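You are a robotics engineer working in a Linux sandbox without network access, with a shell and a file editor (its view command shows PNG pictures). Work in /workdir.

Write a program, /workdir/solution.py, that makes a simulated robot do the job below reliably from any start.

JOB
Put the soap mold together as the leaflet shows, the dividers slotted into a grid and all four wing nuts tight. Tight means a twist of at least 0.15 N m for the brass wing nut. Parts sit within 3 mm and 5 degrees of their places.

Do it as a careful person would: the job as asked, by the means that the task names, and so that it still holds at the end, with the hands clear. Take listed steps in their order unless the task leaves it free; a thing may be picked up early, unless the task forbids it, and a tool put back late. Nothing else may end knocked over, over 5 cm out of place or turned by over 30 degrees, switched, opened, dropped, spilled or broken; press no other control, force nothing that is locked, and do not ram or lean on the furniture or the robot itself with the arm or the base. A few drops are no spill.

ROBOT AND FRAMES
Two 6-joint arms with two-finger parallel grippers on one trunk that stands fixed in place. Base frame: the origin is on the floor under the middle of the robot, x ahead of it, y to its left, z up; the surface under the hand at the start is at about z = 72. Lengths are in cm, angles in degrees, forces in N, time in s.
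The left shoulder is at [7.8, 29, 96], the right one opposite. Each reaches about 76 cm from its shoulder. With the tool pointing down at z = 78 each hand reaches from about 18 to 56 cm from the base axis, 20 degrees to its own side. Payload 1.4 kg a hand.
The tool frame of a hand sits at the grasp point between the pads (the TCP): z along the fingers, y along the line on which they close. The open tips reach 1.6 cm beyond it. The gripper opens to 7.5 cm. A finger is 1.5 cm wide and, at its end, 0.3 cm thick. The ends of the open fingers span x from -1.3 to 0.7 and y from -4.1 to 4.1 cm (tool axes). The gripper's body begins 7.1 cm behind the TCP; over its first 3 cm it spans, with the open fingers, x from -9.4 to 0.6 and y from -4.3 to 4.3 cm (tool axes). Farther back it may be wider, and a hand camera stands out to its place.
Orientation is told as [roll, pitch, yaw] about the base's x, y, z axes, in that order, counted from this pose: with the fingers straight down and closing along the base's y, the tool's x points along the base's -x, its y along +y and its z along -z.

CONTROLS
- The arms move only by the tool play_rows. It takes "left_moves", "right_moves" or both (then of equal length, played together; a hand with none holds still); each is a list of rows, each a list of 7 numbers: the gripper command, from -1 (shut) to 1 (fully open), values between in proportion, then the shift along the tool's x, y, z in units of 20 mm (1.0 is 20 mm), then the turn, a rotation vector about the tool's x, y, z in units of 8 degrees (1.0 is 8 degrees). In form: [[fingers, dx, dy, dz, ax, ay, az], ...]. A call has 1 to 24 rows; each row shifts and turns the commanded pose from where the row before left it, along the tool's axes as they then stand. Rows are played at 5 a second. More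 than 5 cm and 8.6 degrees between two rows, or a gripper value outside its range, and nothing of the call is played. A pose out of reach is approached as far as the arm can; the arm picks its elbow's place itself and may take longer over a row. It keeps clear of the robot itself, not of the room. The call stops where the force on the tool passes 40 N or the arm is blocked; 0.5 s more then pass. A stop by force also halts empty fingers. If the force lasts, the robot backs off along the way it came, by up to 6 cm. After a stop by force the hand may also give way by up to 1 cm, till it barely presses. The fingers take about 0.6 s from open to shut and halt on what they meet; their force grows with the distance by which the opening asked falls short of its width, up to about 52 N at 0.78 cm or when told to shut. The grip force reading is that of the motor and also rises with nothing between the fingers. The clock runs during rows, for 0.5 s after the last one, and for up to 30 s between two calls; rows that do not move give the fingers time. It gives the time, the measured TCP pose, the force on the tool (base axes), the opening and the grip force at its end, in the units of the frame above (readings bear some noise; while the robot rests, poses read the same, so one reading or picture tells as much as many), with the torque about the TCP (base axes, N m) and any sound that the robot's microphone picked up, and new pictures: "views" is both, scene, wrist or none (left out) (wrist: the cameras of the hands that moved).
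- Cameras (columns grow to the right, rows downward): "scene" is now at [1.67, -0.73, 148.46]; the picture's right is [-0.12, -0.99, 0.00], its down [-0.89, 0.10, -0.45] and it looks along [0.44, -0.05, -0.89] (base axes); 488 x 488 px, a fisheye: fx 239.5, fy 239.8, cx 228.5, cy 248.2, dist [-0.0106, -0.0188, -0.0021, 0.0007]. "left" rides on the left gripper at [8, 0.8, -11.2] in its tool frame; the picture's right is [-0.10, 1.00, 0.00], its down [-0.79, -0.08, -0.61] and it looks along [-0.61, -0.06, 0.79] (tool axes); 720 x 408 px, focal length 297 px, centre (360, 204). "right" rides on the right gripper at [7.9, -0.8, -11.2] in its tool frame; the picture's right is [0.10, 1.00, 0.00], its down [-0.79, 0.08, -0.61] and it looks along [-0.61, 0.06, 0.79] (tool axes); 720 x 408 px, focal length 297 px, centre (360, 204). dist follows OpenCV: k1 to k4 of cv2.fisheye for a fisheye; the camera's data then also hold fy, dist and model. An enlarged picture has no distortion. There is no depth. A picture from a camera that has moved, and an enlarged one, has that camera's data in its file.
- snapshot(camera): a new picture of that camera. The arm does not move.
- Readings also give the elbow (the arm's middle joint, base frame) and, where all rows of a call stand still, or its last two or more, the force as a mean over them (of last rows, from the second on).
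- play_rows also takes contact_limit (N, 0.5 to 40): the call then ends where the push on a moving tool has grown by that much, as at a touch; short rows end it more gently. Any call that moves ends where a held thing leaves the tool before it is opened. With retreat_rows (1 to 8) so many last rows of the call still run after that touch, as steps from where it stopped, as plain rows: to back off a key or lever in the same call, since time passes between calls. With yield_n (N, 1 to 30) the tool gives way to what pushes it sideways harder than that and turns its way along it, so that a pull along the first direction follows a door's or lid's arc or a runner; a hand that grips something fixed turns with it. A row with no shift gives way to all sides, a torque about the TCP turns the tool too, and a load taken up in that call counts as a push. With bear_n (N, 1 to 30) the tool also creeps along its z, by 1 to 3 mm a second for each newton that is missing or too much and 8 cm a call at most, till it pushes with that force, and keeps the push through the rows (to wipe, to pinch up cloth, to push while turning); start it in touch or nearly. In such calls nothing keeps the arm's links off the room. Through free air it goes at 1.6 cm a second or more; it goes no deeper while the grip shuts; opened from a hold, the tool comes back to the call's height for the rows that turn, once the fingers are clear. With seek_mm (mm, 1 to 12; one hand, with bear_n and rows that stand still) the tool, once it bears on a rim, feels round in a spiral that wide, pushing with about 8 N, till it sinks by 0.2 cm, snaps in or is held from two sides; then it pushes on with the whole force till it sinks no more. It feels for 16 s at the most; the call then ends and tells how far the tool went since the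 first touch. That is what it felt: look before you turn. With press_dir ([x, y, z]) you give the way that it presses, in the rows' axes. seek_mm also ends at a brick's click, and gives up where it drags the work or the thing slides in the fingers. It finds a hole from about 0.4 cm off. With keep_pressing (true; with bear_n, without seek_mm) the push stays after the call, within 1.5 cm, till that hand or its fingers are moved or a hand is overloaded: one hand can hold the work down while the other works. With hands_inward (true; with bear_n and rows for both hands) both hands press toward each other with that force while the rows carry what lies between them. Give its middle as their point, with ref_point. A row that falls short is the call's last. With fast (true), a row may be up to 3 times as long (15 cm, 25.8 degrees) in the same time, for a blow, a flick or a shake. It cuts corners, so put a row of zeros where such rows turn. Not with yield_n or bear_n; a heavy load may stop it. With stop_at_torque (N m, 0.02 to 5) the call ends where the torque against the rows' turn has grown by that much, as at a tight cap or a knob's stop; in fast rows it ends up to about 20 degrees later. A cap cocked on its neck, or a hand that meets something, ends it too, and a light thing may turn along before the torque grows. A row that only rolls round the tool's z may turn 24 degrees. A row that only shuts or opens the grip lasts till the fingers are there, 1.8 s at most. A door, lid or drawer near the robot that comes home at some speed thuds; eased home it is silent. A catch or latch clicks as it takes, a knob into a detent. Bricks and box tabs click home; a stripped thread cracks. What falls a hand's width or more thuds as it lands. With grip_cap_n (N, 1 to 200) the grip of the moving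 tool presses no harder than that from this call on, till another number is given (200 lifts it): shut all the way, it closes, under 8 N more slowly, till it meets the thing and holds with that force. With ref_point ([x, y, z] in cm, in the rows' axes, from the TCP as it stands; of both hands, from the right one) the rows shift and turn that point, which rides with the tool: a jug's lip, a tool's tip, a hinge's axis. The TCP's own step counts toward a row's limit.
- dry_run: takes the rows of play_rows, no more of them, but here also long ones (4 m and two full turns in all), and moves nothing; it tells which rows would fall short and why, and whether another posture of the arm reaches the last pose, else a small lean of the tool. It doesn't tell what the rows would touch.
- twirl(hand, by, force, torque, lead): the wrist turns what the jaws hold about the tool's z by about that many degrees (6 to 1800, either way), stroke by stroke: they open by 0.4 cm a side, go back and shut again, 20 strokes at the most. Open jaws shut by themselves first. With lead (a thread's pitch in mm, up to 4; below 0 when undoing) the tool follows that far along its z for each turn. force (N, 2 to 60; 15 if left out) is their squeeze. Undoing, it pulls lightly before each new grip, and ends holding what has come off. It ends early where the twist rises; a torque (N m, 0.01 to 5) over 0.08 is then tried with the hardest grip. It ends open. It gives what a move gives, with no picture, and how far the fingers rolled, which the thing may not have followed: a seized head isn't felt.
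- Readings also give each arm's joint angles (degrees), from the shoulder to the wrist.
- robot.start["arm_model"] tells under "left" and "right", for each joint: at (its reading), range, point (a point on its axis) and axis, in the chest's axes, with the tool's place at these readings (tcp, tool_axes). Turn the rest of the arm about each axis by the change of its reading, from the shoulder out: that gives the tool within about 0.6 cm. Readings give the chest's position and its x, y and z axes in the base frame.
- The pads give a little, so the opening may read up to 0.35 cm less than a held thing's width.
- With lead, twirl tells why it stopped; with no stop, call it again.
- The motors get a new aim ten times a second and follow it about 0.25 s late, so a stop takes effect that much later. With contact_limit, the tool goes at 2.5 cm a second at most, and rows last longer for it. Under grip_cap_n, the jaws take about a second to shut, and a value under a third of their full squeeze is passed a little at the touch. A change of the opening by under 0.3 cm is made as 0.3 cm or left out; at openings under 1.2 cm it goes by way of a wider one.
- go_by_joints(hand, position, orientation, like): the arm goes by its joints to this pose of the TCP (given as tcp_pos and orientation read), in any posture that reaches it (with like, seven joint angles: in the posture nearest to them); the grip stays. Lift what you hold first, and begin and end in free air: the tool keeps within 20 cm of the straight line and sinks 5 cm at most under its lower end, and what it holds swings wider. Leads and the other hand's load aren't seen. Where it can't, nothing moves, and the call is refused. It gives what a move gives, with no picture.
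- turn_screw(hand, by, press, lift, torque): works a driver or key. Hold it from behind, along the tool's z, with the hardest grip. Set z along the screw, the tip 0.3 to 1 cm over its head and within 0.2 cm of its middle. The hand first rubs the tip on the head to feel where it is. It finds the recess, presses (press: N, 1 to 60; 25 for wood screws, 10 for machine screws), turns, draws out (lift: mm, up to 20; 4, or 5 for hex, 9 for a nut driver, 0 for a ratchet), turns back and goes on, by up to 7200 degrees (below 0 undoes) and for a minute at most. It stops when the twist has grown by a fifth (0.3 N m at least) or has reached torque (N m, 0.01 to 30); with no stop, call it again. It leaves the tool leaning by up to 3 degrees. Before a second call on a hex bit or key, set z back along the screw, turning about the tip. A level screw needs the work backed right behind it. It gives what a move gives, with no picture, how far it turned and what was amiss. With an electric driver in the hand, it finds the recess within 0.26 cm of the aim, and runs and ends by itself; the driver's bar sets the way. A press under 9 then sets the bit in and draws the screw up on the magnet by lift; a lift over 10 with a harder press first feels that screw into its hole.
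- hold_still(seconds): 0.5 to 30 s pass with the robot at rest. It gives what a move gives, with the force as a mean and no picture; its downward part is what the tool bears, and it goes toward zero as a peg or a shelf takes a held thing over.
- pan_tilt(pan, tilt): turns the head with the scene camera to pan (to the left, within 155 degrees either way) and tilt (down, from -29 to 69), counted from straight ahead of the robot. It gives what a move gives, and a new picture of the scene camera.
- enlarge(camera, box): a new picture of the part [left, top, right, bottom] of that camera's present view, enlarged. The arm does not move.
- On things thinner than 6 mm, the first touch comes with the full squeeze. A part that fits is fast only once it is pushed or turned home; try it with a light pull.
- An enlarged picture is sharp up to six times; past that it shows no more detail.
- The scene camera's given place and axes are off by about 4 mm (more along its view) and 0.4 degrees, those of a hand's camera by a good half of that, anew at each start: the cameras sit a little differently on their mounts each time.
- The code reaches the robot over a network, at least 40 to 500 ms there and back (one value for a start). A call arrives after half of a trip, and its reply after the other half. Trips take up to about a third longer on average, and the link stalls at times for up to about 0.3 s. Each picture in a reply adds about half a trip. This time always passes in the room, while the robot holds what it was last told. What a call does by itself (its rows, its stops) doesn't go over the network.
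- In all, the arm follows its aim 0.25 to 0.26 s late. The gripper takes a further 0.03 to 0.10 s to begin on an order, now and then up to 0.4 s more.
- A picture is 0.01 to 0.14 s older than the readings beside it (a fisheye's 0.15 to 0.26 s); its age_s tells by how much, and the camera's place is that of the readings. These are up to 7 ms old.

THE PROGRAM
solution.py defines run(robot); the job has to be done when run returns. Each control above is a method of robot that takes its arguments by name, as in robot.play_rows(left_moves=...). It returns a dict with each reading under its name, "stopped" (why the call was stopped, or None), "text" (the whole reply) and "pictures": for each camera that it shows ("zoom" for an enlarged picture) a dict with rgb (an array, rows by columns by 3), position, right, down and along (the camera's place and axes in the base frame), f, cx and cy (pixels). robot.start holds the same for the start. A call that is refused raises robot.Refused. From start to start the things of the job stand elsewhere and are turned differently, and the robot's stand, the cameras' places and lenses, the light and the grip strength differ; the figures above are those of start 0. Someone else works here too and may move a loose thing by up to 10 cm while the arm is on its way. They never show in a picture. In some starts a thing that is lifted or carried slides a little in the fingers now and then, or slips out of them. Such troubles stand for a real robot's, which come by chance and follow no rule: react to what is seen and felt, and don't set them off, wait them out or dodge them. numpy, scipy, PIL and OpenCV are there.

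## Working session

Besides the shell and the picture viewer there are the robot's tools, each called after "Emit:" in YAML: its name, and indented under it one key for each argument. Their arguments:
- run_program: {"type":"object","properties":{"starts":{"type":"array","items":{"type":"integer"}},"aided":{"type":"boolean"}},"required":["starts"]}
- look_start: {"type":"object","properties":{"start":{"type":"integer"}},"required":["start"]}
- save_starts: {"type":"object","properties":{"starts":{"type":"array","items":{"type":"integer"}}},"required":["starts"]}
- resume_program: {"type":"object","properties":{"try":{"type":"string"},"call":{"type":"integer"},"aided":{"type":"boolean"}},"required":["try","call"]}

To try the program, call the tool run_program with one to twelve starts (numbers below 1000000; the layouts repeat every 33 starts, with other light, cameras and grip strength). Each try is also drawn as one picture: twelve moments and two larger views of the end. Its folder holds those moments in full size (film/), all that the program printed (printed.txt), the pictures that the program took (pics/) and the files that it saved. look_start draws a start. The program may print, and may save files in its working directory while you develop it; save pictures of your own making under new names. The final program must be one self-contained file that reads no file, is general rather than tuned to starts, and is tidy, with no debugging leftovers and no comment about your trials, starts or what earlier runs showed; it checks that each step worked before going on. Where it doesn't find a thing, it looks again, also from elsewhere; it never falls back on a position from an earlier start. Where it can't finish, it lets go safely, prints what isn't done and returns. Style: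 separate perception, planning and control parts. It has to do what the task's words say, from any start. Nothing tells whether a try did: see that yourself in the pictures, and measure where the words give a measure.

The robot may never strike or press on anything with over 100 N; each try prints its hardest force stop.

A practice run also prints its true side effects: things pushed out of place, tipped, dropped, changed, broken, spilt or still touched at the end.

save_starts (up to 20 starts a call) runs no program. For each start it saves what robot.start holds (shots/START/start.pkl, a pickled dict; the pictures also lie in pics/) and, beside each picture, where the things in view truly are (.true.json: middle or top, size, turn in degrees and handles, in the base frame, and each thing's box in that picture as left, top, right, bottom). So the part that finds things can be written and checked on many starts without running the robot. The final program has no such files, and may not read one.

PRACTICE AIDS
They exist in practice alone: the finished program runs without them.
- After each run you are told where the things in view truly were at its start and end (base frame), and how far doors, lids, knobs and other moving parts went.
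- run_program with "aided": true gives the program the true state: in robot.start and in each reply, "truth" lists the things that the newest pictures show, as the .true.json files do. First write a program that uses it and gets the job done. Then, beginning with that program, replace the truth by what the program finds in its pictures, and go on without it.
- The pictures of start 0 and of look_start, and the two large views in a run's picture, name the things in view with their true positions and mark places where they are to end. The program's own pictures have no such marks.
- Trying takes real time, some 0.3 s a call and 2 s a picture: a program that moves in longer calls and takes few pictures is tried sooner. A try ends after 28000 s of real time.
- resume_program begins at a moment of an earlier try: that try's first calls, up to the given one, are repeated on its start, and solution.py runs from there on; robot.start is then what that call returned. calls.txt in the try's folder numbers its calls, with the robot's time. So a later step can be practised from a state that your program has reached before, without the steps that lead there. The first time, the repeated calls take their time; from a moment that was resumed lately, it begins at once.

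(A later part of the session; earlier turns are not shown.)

```bash
cd /workdir/dev/src; cat f_control.py g_calib.py
```

```text
# ======================================================================================
# Control: moving the soft arms and looking through their cameras
# ======================================================================================

LAG = np.array([0.27, 0.3, 0.38, 0.27, 0.33, 0.32]) * DEG   # how far friction holds a joint behind its command
SHOULDER_LAG = 0.011 * DEG                                  # how that grows at the shoulder with each cm of reach
SCATTER = 0.12 * DEG                                        # how unevenly a joint comes to rest
BACKLASH = 0.08 * DEG
ROWS_PER_CALL = 24
OUT_OF_REACH = "a pose was out of reach"
JOINT_CHOICES = [np.array(choice) for choice in itertools.product((False, True), repeat=6)]


class Arm:
    """What is known of one arm: its readings, its command and what it holds."""

    def __init__(self, hand, reply):
        self.hand, self.side = hand, HANDS[hand]
        self.model = ArmModel(self.side)
        self.joints = read_joints(reply, hand)
        self.command = self.joints.copy()
        self.drive = np.zeros(6)          # the way in which each joint was last driven, from -1 to 1
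        self.slack = np.zeros(6)          # the side of its backlash on which each joint stands
        self.trim = np.eye(4)             # what the last look added to the model's tool pose
        self.picture, self.tint = reply["pictures"][hand], np.zeros(3)
        self.mount = inverse(Chain(self.joints, self.side).tool) @ told_pose(self.picture)
        self.width = self.opening = reply[hand + "_grip_width"]
        self.load = self.hold = None      # the held body, and its pose in the tool's axes

    @property
    def true_joints(self):
        return self.joints - BACKLASH * self.slack

    @property
    def tool(self):
        return self.trim @ self.model.tool(self.true_joints)

    @property
    def stretched(self):
        """An arm that is nearly straight goes on swaying for a while after a move."""
        return self.joints[2] < -42 * DEG

    @property
    def lag(self):
        reach = length((Chain(self.joints, self.side).tool[:3, 3] - SHOULDER * (1, self.side, 1))[:2])
        return LAG + SHOULDER_LAG * reach * (np.arange(6) == 1)

    def joints_for(self, tools):
        return self.model.joints_for(inverse(self.trim) @ tools)

    def read(self, reply):
        joints = read_joints(reply, self.hand)
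        self.slack = np.clip(self.slack + (joints - self.joints) / (2 * BACKLASH), -1, 1)
        self.joints, self.width = joints, reply[self.hand + "_grip_width"]
        if self.load:
            self.load.pose = self.tool @ self.hold

    def press_depth(self, newtons):
        """How far below what it touches the tool is to be led, to press with about that force."""
        return float(np.clip(newtons * Chain(self.joints, self.side).give(Z), 0.15, 1.2))

    def links(self):
        """The arm as it stands, for telling what it hides from the head camera."""
        places = apply(self.model.shoulder, Chain(self.joints + self.model.offsets, self.side).places)
        links = [Body("robot", frame(a, tool_axes(b - a, Y + 0.01 * X)), shape)
                 for a, b, shape in zip(places[1:], places[2:], ARM_LINKS)]
        return links + [Body("robot", self.tool, CAMERA_STICK)]

    def row_to(self, command):
        step = inverse(Chain(self.command, self.side).tool) @ Chain(command, self.side).tool
        self.command = command
        fingers = np.clip(2 * self.opening / FULL_OPENING - 1, -1, 1)
        return [float(v) for v in (fingers, *step[:3, 3] / 2, *turn_of(step[:3, :3]) / (8 * DEG))]

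    def commands_along(self, path):
        """Commands that lead the joints along a path, ahead of them by their friction."""
        commands, before, lag = [], self.joints, self.lag
        for joints in path:
            self.drive = np.clip(self.drive + (joints - before) / SCATTER, -1, 1)
            commands.append(joints + self.drive * lag)
            before = joints
        return commands

    def learn_command(self, moved):
        """After a move in free air the readings show where the command stands."""
        miss = self.joints + self.drive * self.lag - self.command
        self.command = self.command + miss * moved * np.where(np.abs(miss) > 4 * SCATTER, 0.85, 0.35)

    def best_step(self, goal, point, weights):
        """The joint turns that bring the tool nearest to a goal; a joint that turns also adds its scatter."""
        tool = self.tool
        miss = twist_between(tool, goal)
        miss[:3] = apply(goal @ inverse(tool), point) - point
        miss = weights @ miss
        rates = weights @ Chain(self.true_joints + self.model.offsets, self.side).rates(
            apply(inverse(self.trim @ self.model.shoulder), point))
        best, least = None, np.inf
        for choice in JOINT_CHOICES:
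            step = np.zeros(6)
            step[choice] = np.linalg.lstsq(rates[:, choice], miss, rcond=None)[0]
            cost = ((rates @ step - miss) ** 2).sum() + ((rates[:, choice] * SCATTER) ** 2).sum()
            if cost < least:
                best, least = step, cost
        return best, length(miss)


def spaced(side, waypoints, pace, degrees=7.5):
    """Joint angles through waypoints, a row apart at a pace in cm per row, easing in and out."""
    waypoints = np.array(waypoints)
    if np.isnan(waypoints).any():
        raise Trouble("a path leaves the arm's reach")
    dense = [waypoints[0]]
    for a, b in zip(waypoints, waypoints[1:]):
        dense += list(np.linspace(a, b, int(np.abs(b - a).max() / (4 * DEG)) + 2)[1:])
    tools = [Chain(joints, side).tool for joints in dense]
    steps = [twist_between(a, b) for a, b in zip(tools, tools[1:])]
    times = np.cumsum([0] + [max(length(s[:3]) / pace, length(s[3:]) / (degrees * DEG), 1e-6) for s in steps])
    count = int(np.ceil(times[-1])) + (times[-1] > 3)
    speeds = np.ones(max(count, 1))
    if times[-1] > 3:
        speeds[[0, -1]] = 0.5
    moments = np.cumsum(speeds) / speeds.sum() * times[-1]
    return list(np.column_stack([np.interp(moments, times, column) for column in np.array(dense).T]))


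class Rig:
    """The robot: two arms and the head camera."""

    HEAD_TILT = 58
    OVERVIEW = ([68, 175, 218, 325], [158, 175, 308, 325], [250, 175, 400, 325])

    def __init__(self, robot):
        self.robot, self.reply = robot, robot.start
        self.arms = [Arm(hand, robot.start) for hand in HANDS]
        self.head_error, self.tint, self.stop, self.pan = np.eye(4), np.zeros(3), None, 0
        self.fisheye = robot.start["pictures"]["scene"]

    def _read(self, reply):
        self.reply = reply
        for arm in self.arms:
            arm.read(reply)
        return reply

    def send(self, commands, **options):
        """Plays joint commands for one arm or both; tells whether they ran without a stop."""
        rows = {arm: [] for arm in commands}
        for i in range(max(len(path) for path in commands.values())):
            goals = {arm: path[min(i, len(path) - 1)] for arm, path in commands.items()}
            steps = [twist_between(Chain(arm.command, arm.side).tool, Chain(goal, arm.side).tool)
                     for arm, goal in goals.items()]
            pieces = int(max(max(length(s[:3]) / 4.6, length(s[3:]) / (8.2 * DEG)) for s in steps)) + 1
            for arm, goal in goals.items():
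                rows[arm] += [arm.row_to(joints) for joints in np.linspace(arm.command, goal, pieces + 1)[1:]]
        count = len(next(iter(rows.values())))
        for first in range(0, count, ROWS_PER_CALL):
            moves = {arm.hand + "_moves": rows[arm][first:first + ROWS_PER_CALL] for arm in commands}
            last = first + ROWS_PER_CALL >= count
            given = {key: value for key, value in options.items() if last or key != "views"}
            reply = self._read(self.robot.play_rows(**moves, **given))
            self.stop = reply["stopped"] or (OUT_OF_REACH if "out of reach" in reply["text"] else None)
            if self.stop:
                for arm in commands:
                    arm.command, arm.drive = arm.joints.copy(), np.zeros(6)
                return False
        return True

    def follow(self, paths, free=True, **options):
        """Leads arms along paths of joint angles; free says that they touch nothing."""
        before = {arm: arm.joints for arm in paths}
        done = self.send({arm: arm.commands_along(path) for arm, path in paths.items()}, **options)
        if done and free:
            for arm in paths:
                arm.learn_command(np.abs(arm.joints - before[arm]) > 3 * SCATTER)
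        return done

    def line_path(self, arm, goals, pace):
        """Joint angles along straight lines from where the tool is through some poses."""
        poses = [arm.tool]
        for goal in goals:
            start, twist = poses[-1], twist_between(poses[-1], goal)
            count = int(max(length(twist[:3]) / 1.5, length(twist[3:]) / (6 * DEG))) + 1
            poses += [blend(start, goal, (i + 1) / count) for i in range(count)]
        return spaced(arm.side, [arm.joints, *arm.joints_for(np.array(poses[1:]))], pace)

    def line(self, arm, *goals, pace=1.5, free=True, **options):
        return self.follow({arm: self.line_path(arm, goals, pace)}, free, **options)

    def nudge(self, arm, goal, point, tolerances, free=True):
        """Turns single joints to bring a point, given in the tool's axes, toward its place at a goal.

        The tolerances are for shifts along and turns about three axes: along the pads, across them, and up.
        Tells False if there is nothing to gain.
        """
        across = unit(goal[:3, 1] * (1, 1, 0))
        weights = np.kron(np.eye(2), [np.cross(across, Z), across, Z]) / np.array(tolerances)[:, None]
        step, miss = arm.best_step(goal, apply(arm.tool, point), weights)
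        if miss < 1.2 or not step.any():
            return False
        before, moved = arm.joints, step != 0
        arm.drive = np.where(moved, np.sign(step), 0.5 * arm.drive)
        backlash = moved * BACKLASH * (arm.drive - arm.slack)
        done = self.send({arm: [before + step + backlash + arm.drive * arm.lag]})
        if done and free:
            arm.learn_command(moved * np.where(np.abs(arm.joints - before) > SCATTER, 1, 0.7))
        return done

    def settle(self, arm, goal, point, tolerances, tries):
        for _ in range(tries):
            if not self.nudge(arm, goal, point, tolerances):
                break

    def press(self, arm, newtons):
        """Bears straight down from where the arm stands."""
        bend = Chain(arm.joints, arm.side).bend(-Z * newtons)
        arm.drive = np.sign(bend) * (np.abs(bend) > 0.7 * arm.lag)
        return self.send({arm: [arm.joints + share * bend + arm.drive * arm.lag for share in (0.5, 1)]})

    def pause(self, seconds):
        self._read(self.robot.hold_still(seconds=seconds))

    def set_opening(self, arms, opening, **options):
        """Opens the fingers to a width, or shuts them."""
        for arm in arms:
            arm.opening = opening
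        self.send({arm: [arm.command] for arm in arms}, **options)

    # ---- cameras ----

    def hand_view(self, arm, picture=None):
        picture = picture or self.robot.snapshot(camera=arm.hand)["pictures"][arm.hand]
        return View(picture, arm.tool @ arm.mount, gripper_bodies(arm.tool, arm.width), tint=arm.tint)

    def close_view(self, arm, point, span):
        """An enlarged picture of a hand's camera that shows a span in cm round a point."""
        whole = View(arm.picture, arm.tool @ arm.mount)
        pixel, depth = whole.project(point)
        half = np.clip(span * whole.f / depth / whole.size[1], 1 / 6, 0.9) * whole.size / 2
        middle = np.clip(pixel, half, whole.size - half)
        box = [int(v) for v in (*(middle - half), *(middle + half))]
        return self.hand_view(arm, self.robot.enlarge(camera=arm.hand, box=box)["pictures"]["zoom"])

    def aim_head(self, pan):
        self.pan = pan
        self.fisheye = self._read(self.robot.pan_tilt(pan=pan, tilt=self.HEAD_TILT))["pictures"]["scene"]

    def head_view(self, box):
        picture = self.robot.enlarge(camera="scene", box=[int(v) for v in box])["pictures"]["zoom"]
        return View(picture, self.head_error @ told_pose(picture),
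                    [body for arm in self.arms for body in gripper_bodies(arm.tool, arm.width)],
                    [body for arm in self.arms for body in arm.links()], self.tint)

    def head_view_of(self, point, span):
        """An enlarged picture of the head camera that shows a span in cm round a point."""
        local = apply(inverse(self.head_error @ told_pose(self.fisheye)), point)
        middle = unit(local[:2]) * angle_between(local, Z) * self.fisheye["f"] + (self.fisheye["cx"], self.fisheye["cy"])
        half = max(span / 2 / length(local) * self.fisheye["f"], 41)
        return self.head_view([*(middle - half), *(middle + half)])

    def overview(self):
        return [self.head_view(box) for box in self.OVERVIEW]


# ======================================================================================
# Calibration: what the cameras tell about the arms
# ======================================================================================

# Postures of the left arm, as joint angles in degrees.
PARKED = (71, 9, 7, -16, 0, -11)
TOUR = [(7, 19, 11, -30, 0, 78), (-4, 15, 24, -67, 0, 60), (12, 12, 24, -36, 0, 0), (10, 50, -38, -18, -31, -43),
        (-14, 48, -33, -10, 0, 0), (-14, 22, 2, -24, 0, -90), (-8, 12, 20, -45, 22, -70), (-28, 16, 14, -30, 0, 9)]
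LOOKOUTS = [(12, 12, 24, -36, 0, 0), (40, 25, 0, -25, 0, 0), (-14, 48, -33, -10, 0, 0), (20, 48, -33, -25, 0, 0),
            (-28, 16, 14, -30, 0, 9), (-50, 5, 25, -30, 0, -40)]


def posture(degrees, side):
    return np.multiply(degrees, (side, 1, 1, 1, side, side)) * DEG


def calibrate_mount(arm, views):
    """Finds the camera's place on the hand from the fingers, which alone stay sharp in the mean picture."""
    sideways = frame((0, 0, 300), turn(Y * np.pi / 2))
    mean = dict(views[0].picture, rgb=np.mean([view.rgb for view in views], 0))
    view = View(mean, sideways @ arm.mount)
    fingers = [Body("finger", sideways @ frame((0, side * arm.width / 2, 0)),
                    finger_shape(side, FINGER, FINGER_SECTIONS[:3])) for side in both(1)]
    match = fit([view], fingers, [Freedom([view], view.eye, spread_of(0.3, 0.2))], searches=2, gap=3.0)
    arm.mount = inverse(sideways) @ view.pose
    return match.quality()


def calibrate(rig, things, head_views):
    """Shows the table to both hand cameras in several postures and fits cameras, things and arm models."""
    sights = {arm: [] for arm in rig.arms}
    for place in TOUR:
        paths = {arm: spaced(arm.side, [arm.joints, posture(place, arm.side)], 3.5)
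                 for arm in rig.arms}
        rig.follow({arm: path + path[-1:] for arm, path in paths.items()}, views="wrist")
        for arm in rig.arms:
            sights[arm].append((arm.true_joints, rig.hand_view(arm, rig.reply["pictures"][arm.hand])))
    targets = [body for body in things if body.kind not in ROUGH_KINDS]
    for arm in rig.arms:
        calibrate_mount(arm, [view for _, view in sights[arm]])
        good = []
        for joints, view in sights[arm]:
            model = ArmModel.learnt(arm.side, [(q, v.pose @ inverse(arm.mount)) for q, v in good]) \
                if good else arm.model
            tool = model.tool(joints)
            view = View(view.picture, tool @ arm.mount, gripper_bodies(tool, arm.width))
            spread = spread_of(0.5, 1.5) if len(good) > 1 else spread_of(0.8, (2.5, 2.5, 4))
            match = fit([view], targets, [Freedom([view], tool[:3, 3], spread)], things, searches=3, gap=8.0)
            if match.quality() > 0.3 and match.support() > 50:
                good.append((joints, view))
        if len(good) < 4:
            raise Trouble(f"the {arm.hand} camera does not make out the kit")
        sights[arm] = good
    hand_views = [view for arm in rig.arms for _, view in sights[arm]]
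    for _ in range(2):
        freedoms = [Freedom(head_views, head_views[0].eye, spread_of(0.5, 0.5))] \
            + [Freedom([view], view.eye, spread_of(0.5, 1.0)) for view in hand_views] \
            + [sliding(group, 0.5, 5 if group[0].kind == "nut" else 1) for group in rigid_groups(things)]
        fit(head_views + hand_views, targets, freedoms, things, searches=0, gap=8.0)
    rig.head_error = head_views[0].pose @ inverse(head_views[0].told)
    rig.tint = rig.tint + tint_of(head_views, things)
    for arm in rig.arms:
        arm.tint = tint_of([view for _, view in sights[arm]], things)
        arm.model = ArmModel.learnt(arm.side, [(q, view.pose @ inverse(arm.mount)) for q, view in sights[arm]])
    return hand_views
```

```bash
cd /workdir/dev/src; sed -n 1,290p h_skills.py
```

```text
# ======================================================================================
# Control: taking, setting down and fitting parts
# ======================================================================================

HOVER = 0.35                 # how high a part is held over what it is to go into
# Where a part is tried in turn, from where the pictures put its seat.
TAPS = [0.045 * np.sqrt(max(i - 1, 0)) * np.array([np.cos(2.4 * i), np.sin(2.4 * i)]) for i in range(28)]
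THREAD, LEAD_IN = 0.1, 0.45  # the studs' pitch, and how far a nut sinks over a stud before its thread takes
TIGHT = 0.26                 # the twist, in N m, at which a nut is left
WING_ROOM = 4.6              # an opening at which the fingers pass round a nut's wings


class Astray(Trouble):
    """A thing is not where it was believed to be."""

    def __init__(self, body, what):
        super().__init__(f"the {body.kind} {what}")
        self.body = body


class Bench:
    """What is known of the things on the table."""

    def __init__(self, things):
        self.things, self.fitted, self.tight = things, [], []
        self.base = next(body for body in things if body.kind == "base")

    def groups(self):
        """Bodies that move together."""
        mold = [self.base] + self.fitted
        return [mold] + rigid_groups([body for body in self.things if body not in mold])

    def loose(self, kind):
        return [body for body in self.things if body.kind == kind and body not in self.fitted]

    def free_seats(self, kind, base_pose=None):
        base_pose = self.base.pose if base_pose is None else base_pose
        taken = [apply(inverse(self.base.pose), body.position) for body in self.fitted if body.kind == kind]
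        return [[base_pose @ pose for pose in seat] for seat in seats_of(kind)
                if all(length(seat[0][:2, 3] - place[:2]) > 1.5 for place in taken)]

    def terrain(self, *without):
        return Terrain([body for body in self.things if body not in without])


def clamped(hold, kind):
    """A part's pose in the tool's axes once the jaws have centred it and turned it square to themselves."""
    normal = hold[:3, 2 if pinches(kind, inverse(hold)) else 1]
    aim = Y * np.sign(normal[1])
    hold = twisted(hold, np.r_[0, 0, 0, unit(np.cross(normal, aim)) * angle_between(normal, aim)], GRIP_POINT)
    return shifted(hold, -Y * apply(hold, Z * HUB_HEIGHT / 2 * (kind == "nut"))[1])


def play_of(load, tool, eye):
    """How a part may be off in the fingers. A nut is too small to show how far it is from the camera."""
    if load.kind == "nut":
        sight = tool_axes(apply(load.pose, Z) - eye, tool[:3, 1])
        return np.hstack([spread_of((0.25, 0.04, 0), 0, sight), spread_of(0, (2, 3, 5), tool[:3, :3])])
    shift, pitch = (0.15, 1.2) if load.kind == "green divider" else (0.3, 3.0)
    return spread_of((shift, 0.04, shift), (0.4, pitch, 0.4), tool[:3, :3])


def feet(body, pose=None):
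    """The two ends of a part's lower edge."""
    reach = 0.0 if body.kind == "nut" else body.shape.high[0] - 1.0
    return apply(body.pose if pose is None else pose, [(x, 0, body.shape.low[2]) for x in both(reach)])


class Hands:
    """The robot's ways of handling parts, each checked by sight and by feel."""

    def __init__(self, rig, bench):
        self.rig, self.bench = rig, bench
        self.views = []                   # the pictures of the last look
        self.origin = None                # the tool's pose when it took its load

    # ---- looking ----

    def look(self, arm, unsure=None, slack=(0.4, 3), head=False, close=None):
        """Fits the hand, its load and the things near it to new pictures.

        A body that is unsure may be off by the slack, in cm and degrees. Close is a point to enlarge.
        """
        if arm.stretched:
            self.rig.pause(1.0)
        self.views = [self.rig.hand_view(arm)] + ([self.rig.close_view(arm, close, 7)] if close is not None else [])
        if head:
            self.views.append(self.rig.head_view_of(
                0.6 * (arm.load or self.bench.base).position + 0.4 * self.bench.base.position, 36))
        hand = Body("robot", arm.tool, PALM)
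        movers = [hand] + self.views + self.bench.things
        before, outcomes = [mover.pose for mover in movers], []
        for doubt in (1, 3):
            set_poses(movers, before)
            match = self._match(arm, hand, head, unsure, slack, doubt)
            outcomes.append((match.quality() / doubt ** 0.3, match, [mover.pose for mover in movers]))
            if match.quality() > 0.4:
                break
        _, match, poses = max(outcomes, key=lambda outcome: outcome[0])
        set_poses(movers, poses if match.quality() > 0.15 else before)
        arm.trim = hand.pose @ inverse(arm.model.tool(arm.true_joints))
        if arm.load:
            arm.hold = inverse(hand.pose) @ arm.load.pose
        return match

    def _match(self, arm, hand, head, unsure, slack, doubt):
        """Fits first the hand to the things round it, then its load, then all together."""
        views, things, load = self.views, self.bench.things, [arm.load] if arm.load else []
        groups = [[body for body in group if body is not arm.load] for group in self.bench.groups()]
        groups = [group for group in groups
                  if any(b.kind not in ROUGH_KINDS and length(b.position - hand.position) < 32 for b in group)]
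        targets = [body for group in groups for body in group if body.kind not in ROUGH_KINDS]
        main = [Freedom(views[:len(views) - head] + [hand] + load, hand.position, doubt * spread_of(0.25, 0.5))]
        main += [freedom for group in groups if unsure in group for freedom in resting_freedoms(group, *slack)]
        main += [Freedom([view], view.eye, spread_of(0.15, 0.15)) for view in views[len(views) - head:]]
        others = [sliding(group, 0.15, 4 if group[0].kind == "nut" else 0.5) for group in groups if unsure not in group]
        if targets:
            fit(views, targets, main, things, searches=2 + (doubt > 1), gap=6.0)
        if load:
            main.append(Freedom(load, apply(hand.pose, GRIP_POINT),
                                play_of(arm.load, hand.pose, views[0].eye) * doubt ** 0.7))
            fit(views, load, main[-1:], things, searches=2, gap=4.0)
        return fit(views, load + targets, main + others, things, searches=0, gap=5.0)

    def inspect(self, arm, body):
        """Finds out just how a body near the hand rests on the table."""
        believed, small = body.pose, body.kind == "nut"
        quality = self.look(arm, body, (0.4, 10 if small else 2.5), close=body.position if small else None).quality(body)
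        report("  inspect", round(quality, 2))
        if small and quality < 0.4:
            others = [other for other in self.bench.things if other is not body]
            spot = brass_near(self.views, apply(believed, 0.85 * Z), others)
            rival, nut = identify_nut(self.views, spot, others, 0.3)
            report("  identify", round(rival, 2), nut.pose[2, 2].round(2), nut.position - believed[:3, 3])
            if rival > quality:
                quality, body.pose = rival, nut.pose
        if quality < LEAST_QUALITY:
            body.pose = believed
            raise Astray(body, "is not where it was")
        if body.kind.endswith("wall"):
            face_grooves(self.views, body, self.bench.things)

    # ---- moving ----

    def _check(self, arm, done):
        if arm.load and (arm.width < 0.12 or "left the tool" in (self.rig.stop or "")):
            body, arm.load, arm.hold = arm.load, None, None
            raise Astray(body, "has slipped out of the fingers")
        if not done:
            raise Trouble(f"the {arm.hand} arm was stopped: {self.rig.stop}")

    def line(self, arm, *goals, **options):
        self._check(arm, self.rig.line(arm, *goals, **options))

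    def _fly(self, arm, joints):
        for _ in range(3):
            legs = way_through_air(arm, self.bench.terrain(arm.load), joints)
            path = [step for leg, pace in zip(legs, (2.0, 3.0, 2.0)) if np.abs(leg[-1] - leg[0]).max() > 0.002
                    for step in spaced(arm.side, leg, pace)]
            done = not path or self.rig.follow({arm: path})
            if self.rig.stop != OUT_OF_REACH:
                break
        self._check(arm, done)

    def park(self, arm):
        parked = posture(PARKED, arm.side)
        if np.abs(arm.joints - parked).max() > 5 * DEG:
            arm.trim = np.eye(4)
            self._fly(arm, parked)

    def travel(self, arm, tool, alone=True):
        """Takes a hand through the air to a pose, with the other arm out of the way."""
        for other in self.rig.arms:
            if other is not arm and alone:
                self.park(other)
        if length(arm.tool[:3, 3] - tool[:3, 3]) > 8:
            arm.trim = np.eye(4)
        self._fly(arm, arm.joints_for(tool))

    def back_off(self, arm, distance=3.5):
        """Draws the hand up from where it is, leaning toward its own axis as far as the reach asks."""
        tool = arm.tool
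        for lean in (0.5, 1, 3):
            goal = shifted(tool, distance * unit(Z - lean * tool[:3, 2]))
            if joint_margin(arm.joints_for(goal)) > 0:
                break
        self.line(arm, goal)

    def let_go(self, arm, opening):
        arm.load = arm.hold = None
        self.rig.set_opening([arm], opening)

    # ---- taking and setting down ----

    def take(self, pick):
        """Takes a body and lifts it a little. Tells False if a look has shown that the pick must be planned anew."""
        arm, body, rig = pick.arm, pick.body, self.rig
        arm.opening = pick.opening
        self.travel(arm, pick.before(pick.tool))
        planned, small = level_pose(body), body.kind == "nut"
        self.inspect(arm, body)
        report("take", arm.hand, body.kind, tw(planned, body.pose), "skew", pick.skew / DEG)
        change = twist_between(planned, level_pose(body))
        if length(change[:3]) > 1.0 or length(change[3:]) > 12 * DEG:
            return False
        tool = pick.tool
        self.line(arm, pick.before(tool), shifted(tool, Z * (0.15 if small else 0)), pace=1.0)
        if small:
            rig.settle(arm, tool, FINGER_TIP, [0.12, 0.25, 0.07] + [2 * DEG] * 3, 4)
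        report("  down", (inverse(tool) @ arm.tool)[:3, 3], tw(tool, arm.tool)[2:])
        rig.set_opening([arm], 0, grip_cap_n=200)
        report("  shut", arm.width, (inverse(tool) @ arm.tool)[:3, 3])
        surplus = 0 if pick.skewed else arm.width - grip_width(body.kind, pick.grasp)
        if arm.width < 0.12 or not -0.4 < surplus < (0.05 if small else 0.4):
            self.let_go(arm, pick.opening)
            self.back_off(arm)
            raise Astray(body, "did not come to sit well in the fingers")
        turned = twisted(body.pose, np.r_[0, 0, 0, pick.skew], apply(tool, GRIP_POINT))
        arm.load, arm.hold, self.origin = body, clamped(inverse(arm.tool) @ turned, body.kind), arm.tool
        self.line(arm, shifted(arm.tool, Z * 2.0), pace=0.8)
        return True

    def touch_down(self, arm, tool):
        """Lowers the hand past a pose till it stays behind its command, because the load has met the table."""
        press = min(arm.press_depth(4), 0.5)
        for depth in press + np.array([0.1, 0.35, 0.6, 0.85]):
            self.line(arm, shifted(tool, -Z * depth), pace=0.3, free=False)
            report("  touch", round(depth, 2), round(arm.tool[2, 3] - tool[2, 3], 2), self.rig.reply[arm.hand + "_ft_force"])
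            if arm.tool[2, 3] - (tool[2, 3] - depth) > max(0.6 * press, 0.2):
                return

    def set_down(self, arm, rest, grasp):
        """Sets the load down on the table and finds out how it has come to rest."""
        body = arm.load
        tool = resting_tools(body.kind, rest[None], grasp[None])[0, 0]
        self.travel(arm, shifted(tool, Z * 2.0))
        self.line(arm, shifted(tool, Z * 0.4), pace=0.8)
        self.touch_down(arm, tool)
        report("  set", tw(tool, arm.tool))
        landed = body.pose
        if pinches(body.kind, grasp) and rest[2, 2] > 0.9:
            self.let_go(arm, arm.width + 0.7)
            away = -unit(tool[:3, 2] * (1, 1, 0))
            self.line(arm, shifted(arm.tool, 2.0 * away + 0.3 * Z), pace=0.4, free=False)
        else:
            self.let_go(arm, min(arm.width + 2.0, FULL_OPENING))
        self.back_off(arm)
        body.pose = shifted(rest, (landed[:3, 3] - rest[:3, 3]) * (1, 1, 0))
        planned = body.pose
        self.inspect(arm, body)
        report("  lies", tw(planned, body.pose))

    def put_back(self, arm):
        """Returns the load to where it was taken."""
        self.travel(arm, shifted(self.origin, Z * 2.5))
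        self.line(arm, shifted(self.origin, Z * 0.4), pace=0.8)
        self.touch_down(arm, self.origin)
        self.let_go(arm, min(arm.width + 1.4, FULL_OPENING))
        self.back_off(arm)

    # ---- drawing the base ----

    def draw_base(self, goal):
        """Draws the base to a goal with both hands on its near studs."""
        rig, base = self.rig, self.bench.base
        grasps = {arm: stud_grasp(arm, self.bench.terrain(base), base, goal)[1] for arm in rig.arms}
        for arm in rig.arms:
            self.park(arm)
        for arm, grasp in grasps.items():
            arm.opening = 2.6
            self.travel(arm, shifted(base.pose @ grasp, Z * 5), alone=False)
            if self.look(arm, base, (0.3, 1)).quality(base) < LEAST_QUALITY:
                raise Astray(base, "is not where it was")
        for arm, grasp in grasps.items():
            self.line(arm, shifted(base.pose @ grasp, Z * 4.5), base.pose @ grasp, pace=1.2)
        rig.set_opening(rig.arms, 0, grip_cap_n=200)
        report("studs", [arm.width for arm in rig.arms])
        if min(arm.width for arm in rig.arms) > 0.2:
            holds = {arm: inverse(base.pose) @ arm.tool for arm in rig.arms}
            aim = base.pose
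            for _ in range(3):
                start, aim = aim, twisted(aim, twist_between(base.pose, goal), aim[:3, 3])
                count = int(length(aim[:3, 3] - start[:3, 3]) / 1.0) + 2
                poses = np.array([blend(start, aim, share) for share in np.linspace(0, 1, count)[1:]])
                paths = {arm: arm.joints_for(poses @ holds[arm]) for arm in rig.arms}
                good = min(np.cumprod((joint_margin(path) > 0) & (body_margin(np.nan_to_num(path), arm.side) > 0)).sum()
                           for arm, path in paths.items())
                if good == 0 or not rig.follow({arm: list(path[:good]) for arm, path in paths.items()}, free=False):
                    break
                studs = [apply(arm.tool @ inverse(holds[arm]), (-STUD_X, arm.side * STUD_Y, STUD_TOP - 3)) for arm in rig.arms]
```

```bash
cd /workdir/dev/src; sed -n 291,600p h_skills.py
```

```text
                yaw = np.arctan2(*(studs[0] - studs[1])[1::-1]) - np.pi / 2
                base.pose = flat(*np.mean(studs, 0)[:2], TABLE_Z, yaw) @ frame(X * STUD_X)
                if good < len(poses) or length(base.position - goal[:3, 3]) < 0.6:
                    break
            for arm in rig.arms:
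                report("drawn", tw(goal @ holds[arm], arm.tool), rig.reply[arm.hand + "_ft_force"])
            rig.follow({arm: [arm.joints] for arm in rig.arms}, free=False)
        rig.set_opening(rig.arms, 2.6)
        for arm in rig.arms:
            self.line(arm, shifted(arm.tool, Z * 5.5))
        planned = base.pose
        match = self.look(rig.arms[0], base, (0.4, 1), head=True)
        report("base", round(match.quality(base), 2), tw(planned, base.pose), tw(goal, base.pose))

    # ---- fitting ----

    def over(self, seat, height, offset=(0, 0)):
        """The pose at a height over a seat that is given in the base's axes."""
        return shifted(self.bench.base.pose @ seat, np.r_[offset, height])

    def height_over(self, body, seat):
        """How high the higher end of a part is over its seat."""
        return float((feet(body) - feet(body, self.over(seat, 0)))[:, 2].max())

    def steer(self, arm, pose, tries=1, free=True):
        """Nudges the load's lower edge toward its place at a pose."""
        ends = feet(arm.load, arm.hold)
        lever = max(length(ends[0] - ends[1]) / 2, 2.0)
        tolerances = [0.05, 0.05, 0.15, 0.7 * DEG, 0.7 * DEG, 0.05 / lever]
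        for _ in range(tries):
            moved = self.rig.nudge(arm, pose @ inverse(arm.hold), ends.mean(0), tolerances, free)
            self._check(arm, not self.rig.stop)
            if not moved:
                break

    def align(self, arm, seat, height):
        """Brings the load near a place over its seat and finds out just where it is."""
        body, base = arm.load, self.bench.base
        for _ in range(4):
            match = self.look(arm, base, (0.2, 0.5), head=True, close=body.position if body.kind == "nut" else None)
            miss = feet(body) - feet(body, self.over(seat, height))
            report("  align", round(match.quality(body), 2), round(match.quality(base), 2), miss.ravel(), tw(inverse(arm.hold), self.grasp)[[0, 2, 4]], truth_miss(self, arm), arm.joints[2] / DEG // 1)
            if match.quality(base, *self.bench.fitted) < LEAST_QUALITY:
                raise Astray(base, "is not where it was")
            if match.quality(body) < 0.6 * LEAST_QUALITY:
                raise Trouble(f"the {body.kind} does not sit in the fingers as it should")
            if np.abs(miss).max() < 0.6:
                return
            self.line(arm, self.over(seat, height) @ inverse(arm.hold), pace=0.8)

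    def tap(self, arm, seat, level, offset):
        """Lowers the load from just over a level at which it meets the mold; tells whether it has gone in."""
        body = arm.load
        enough = 0.22 if body.kind == "nut" else 0.55
        self.steer(arm, self.over(seat, level + HOVER, offset), 4)
        f = lambda: (feet(body) - feet(body, self.over(seat, level))).ravel()[:3 if body.kind == "nut" else 6]   # DEV
        log = [f()]   # DEV
        self.steer(arm, self.over(seat, level - 0.2, offset), free=False)
        log.append(f())   # DEV
        for newtons, least in ((1.5, 0.15), (2.5, 0.3), (3.0, 0.45)):
            self._check(arm, self.rig.press(arm, newtons))
            sunk = level - self.height_over(body, seat)
            log.append(f())   # DEV
            if not least < sunk < enough:
                break
        report("  tap", offset, sunk > enough, *log, truth_miss(self, arm))
        return sunk > enough

    def enter(self, arm, seat):
        """Taps about over a seat till the load goes in."""
        kind = arm.load.kind
        level = HANDLING[kind].level
        self.grasp = inverse(arm.hold)   # DEV
        self.travel(arm, self.over(seat, level + 1.3) @ inverse(arm.hold))
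        for number, offset in enumerate(TAPS):
            if number % 4 == 0:
                self.align(arm, seat, level + HOVER + 0.1)
            if self.tap(arm, seat, level, offset) and (kind != "nut" or self.catch_thread(arm, seat)):
                return
            self.line(arm, self.over(seat, level + HOVER + 0.1) @ inverse(arm.hold), pace=0.6)
        raise Trouble(f"the {kind} does not go into its seat")

    def lower(self, arm, seat, height, wiggle=0.0):
        """Lowers the load to a height over its seat; with a wiggle, it also leads it round in circles there."""
        goal, angles = self.over(seat, height), np.linspace(0, 4 * np.pi, 17)
        sizes = wiggle * np.sin(angles / 4) ** 0.5 if wiggle else []
        poses = [goal] + [goal @ flat(size * np.cos(angle), size * np.sin(angle), 0, 0.1 * size * np.sin(1.5 * angle))
                          for size, angle in zip(sizes, angles)]
        tools = np.array(poses) @ inverse(arm.hold)
        path = self.rig.line_path(arm, tools[:1], 0.6) + list(arm.joints_for(tools)[1:])
        self._check(arm, self.rig.follow({arm: path}, free=False))

    def push_home(self, arm, seat):
        """Lowers a load that has gone in onto its seat; where it sticks, it is eased and tried again."""
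        body, top = arm.load, HANDLING[arm.load.kind].level
        for wiggle in (0, 0, 0.4, 0.7, 0.7, 1.0):
            self.lower(arm, seat, max(self.height_over(body, seat) - 2.0, -0.4) if wiggle else -0.4, wiggle)
            height = self.height_over(body, seat)
            report("  home", wiggle, (feet(body) - feet(body, self.over(seat, 0))).ravel(), self.rig.reply[arm.hand + "_ft_force"], truth_miss(self, arm))
            if height < 0.35:
                return True
            if not wiggle:
                self.lower(arm, seat, min(height + 0.5, top - 0.5))
        return False

    def sight_in_mold(self, arm, body):
        """A copy of a fitted part, at the height and turn at which new pictures show it."""
        bench, small = self.bench, body.kind == "nut"
        match = self.look(arm, bench.base, (0.2, 0.5), head=not small, close=body.position if small else None)
        if match.quality(bench.base, *bench.fitted) < LEAST_QUALITY:
            raise Astray(bench.base, "is not where it was")
        seen = Body(body.kind, body.pose)
        spread = spread_of((0, 0, 0.25), (0, 0, 8) if small else (0, 1, 0), body.pose[:3, :3])
        match = fit(self.views, [seen], [Freedom([seen], seen.position, spread)],
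                    [other for other in bench.things if other is not body], searches=2, gap=3.0)
        report("  seen", round(match.quality(), 2), tw(body.pose, seen.pose)[2:], match.doubt(seen, feet(seen)[0])[2].round(2))
        if match.quality() < 0.6 * LEAST_QUALITY:
            bench.fitted.remove(body)
            raise Astray(body, "has not stayed in the mold")
        return seen

    def fit_in(self, arm, goal):
        """Lowers the load into its seat, lets go of it and checks that it sits there."""
        body, seat = arm.load, inverse(self.bench.base.pose) @ goal
        self.enter(arm, seat)
        for _ in range(3):
            if not self.push_home(arm, seat):
                self.lower(arm, seat, HANDLING[body.kind].level + 1.3)
                raise Trouble(f"the {body.kind} sticks on the way to its seat")
            grasp = inverse(arm.hold)
            self.let_go(arm, arm.width + 1.2)
            body.pose = self.over(seat, 0)
            self.bench.fitted.append(body)
            self.back_off(arm)
            seen = self.sight_in_mold(arm, body)
            if self.height_over(seen, seat) < 0.3:
                return
            self.line(arm, seen.pose @ grasp, pace=0.8)
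            self.grip(arm, body, seen.pose)
            self.bench.fitted.remove(body)
        raise Trouble(f"the {body.kind} does not stay down in its seat")

    def grip(self, arm, body, pose):
        """Shuts the fingers on a part in the mold."""
        self.rig.set_opening([arm], 0)
        if not abs(arm.width - HANDLING[body.kind].thickness) < 0.28:
            self.let_go(arm, HANDLING[body.kind].thickness + 1.2)
            raise Trouble(f"the fingers did not close well on the {body.kind} in the mold")
        arm.load, arm.hold = body, clamped(inverse(arm.tool) @ pose, body.kind)

    # ---- screwing ----

    def wind(self, arm, axis, angle, newtons=0.0, step=7.5 * DEG, **options):
        """Turns the hand about an upright axis, bearing down a little; tells whether the twist has stopped it."""
        shares = np.linspace(0, 1, int(abs(angle) / step) + 2)[1:]
        path = arm.joints_for(np.array([twisted(arm.tool, np.r_[0, 0, 0, Z * angle * share], axis) for share in shares]))
        if joint_margin(path).min() < -1 * DEG:
            raise Trouble(f"the {arm.hand} arm cannot turn round the stud")
        commands = [command + Chain(joints, arm.side).bend(-Z * newtons)
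                    for command, joints in zip(arm.commands_along(path), path)]
        done = self.rig.send({arm: commands}, **options)
        resisted = "torque grew" in (self.rig.stop or "")
        self._check(arm, done or resisted)
        return resisted

    def catch_thread(self, arm, seat):
        """Gives a nut on a stud's tip half a turn, and tries with a light pull whether its thread has taken."""
        nut, axis = arm.load, self.over(seat, 0)[:3, 3]
        start = yaw_of(arm.tool)
        cocked = self.wind(arm, axis, -190 * DEG, newtons=2.0, stop_at_torque=0.2)
        low = nut.position[2]
        if not cocked:
            self._check(arm, self.rig.press(arm, -4.0))
        report("  catch", cocked, round(low - axis[2], 2), round(nut.position[2] - low, 2), truth_miss(self, arm))
        if not cocked and nut.position[2] - low < 0.5:
            self.rig.follow({arm: [arm.joints]}, free=False)
            return True
        self.wind(arm, axis, (start - yaw_of(arm.tool)) % (2 * np.pi), newtons=-1.0)
        self.line(arm, shifted(arm.tool, Z * 0.7), pace=0.5)
        return False

    def regrip(self, arm, nut, look):
        """Takes a nut on its stud by the hub, with the wrist wound back; gives the turn that a stroke can make."""
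        axis = nut.position
        start = yaw_of(upright_tool(arm, axis + Z * 2, STROKE))
        short = (start - yaw_of(nut.pose @ HUB_GRASP) + 10 * DEG) % np.pi - 10 * DEG
        tool = flat(*axis, start - short - yaw_of(HUB_GRASP)) @ HUB_GRASP
        arm.opening = WING_ROOM
        if length(arm.tool[:3, 3] - tool[:3, 3]) < 1.0:
            self.wind(arm, axis, (yaw_of(tool) - yaw_of(arm.tool) + 30 * DEG) % (2 * np.pi) - 30 * DEG)
        else:
            self.travel(arm, shifted(tool, Z * 2.5))
        grasp = inverse(nut.pose) @ tool
        if look:
            nut.pose = self.sight_in_mold(arm, nut).pose
            nut.pose[2, 3] = max(nut.position[2], TABLE_Z + NUT_SEAT)
        if length(arm.tool[:3, 3] - tool[:3, 3]) > 1.0:
            self.line(arm, nut.pose @ grasp, pace=0.8)
        self.rig.settle(arm, nut.pose @ grasp, FINGER_TIP, [0.12, 0.2, 0.1] + [2 * DEG] * 3, 3)
        self.grip(arm, nut, nut.pose)
        return short - np.pi

    def release_nut(self, arm, height):
        """Lets go of a nut that is on a stud, at about a height over its seat."""
        nut = arm.load
        self.let_go(arm, WING_ROOM)
        seat = min((self.over(seat[0], max(height, 0))[:3, 3] for seat in seats_of("nut")),
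                   key=lambda place: length(place - nut.position))
        nut.pose = flat(*seat, yaw_of(nut.pose))
        if nut not in self.bench.fitted:
            self.bench.fitted.append(nut)

    def start_nut(self, arm, goal):
        """Brings the held nut onto a stud's thread."""
        self.enter(arm, inverse(self.bench.base.pose) @ goal)
        self.release_nut(arm, HANDLING["nut"].level - LEAD_IN - THREAD / 2)

    def tighten(self, arm, nut):
        """Turns a nut down by half turns till it resists, and tries once more, slowly, that it does."""
        for stroke in range(24):
            angle = self.regrip(arm, nut, look=stroke % 4 == 0)
            axis, yaw = nut.position.copy(), yaw_of(arm.tool)
            resisted = self.wind(arm, axis, angle, stop_at_torque=TIGHT)
            first = yaw_of(arm.tool)   # DEV
            tight = resisted and self.wind(arm, axis, -16 * DEG, step=1.5 * DEG, stop_at_torque=TIGHT)
            turned = (yaw - yaw_of(arm.tool) + 0.2) % (2 * np.pi) - 0.2
            if resisted: report("  stroke", stroke, round(turned / DEG), round(wrap(first - yaw_of(arm.tool)) / DEG), tight, true_of(nut) and true_of(nut)["foot_top_z"])   # DEV
            self.release_nut(arm, axis[2] - TABLE_Z - NUT_SEAT - THREAD * turned / (2 * np.pi))
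            if tight:
                self.back_off(arm, 2.5)
                if self.sight_in_mold(arm, nut).position[2] > TABLE_Z + NUT_SEAT + 0.3:
                    raise Trouble("a nut binds before it is down on its bar")
                return
        raise Trouble("a nut does not come tight")
```

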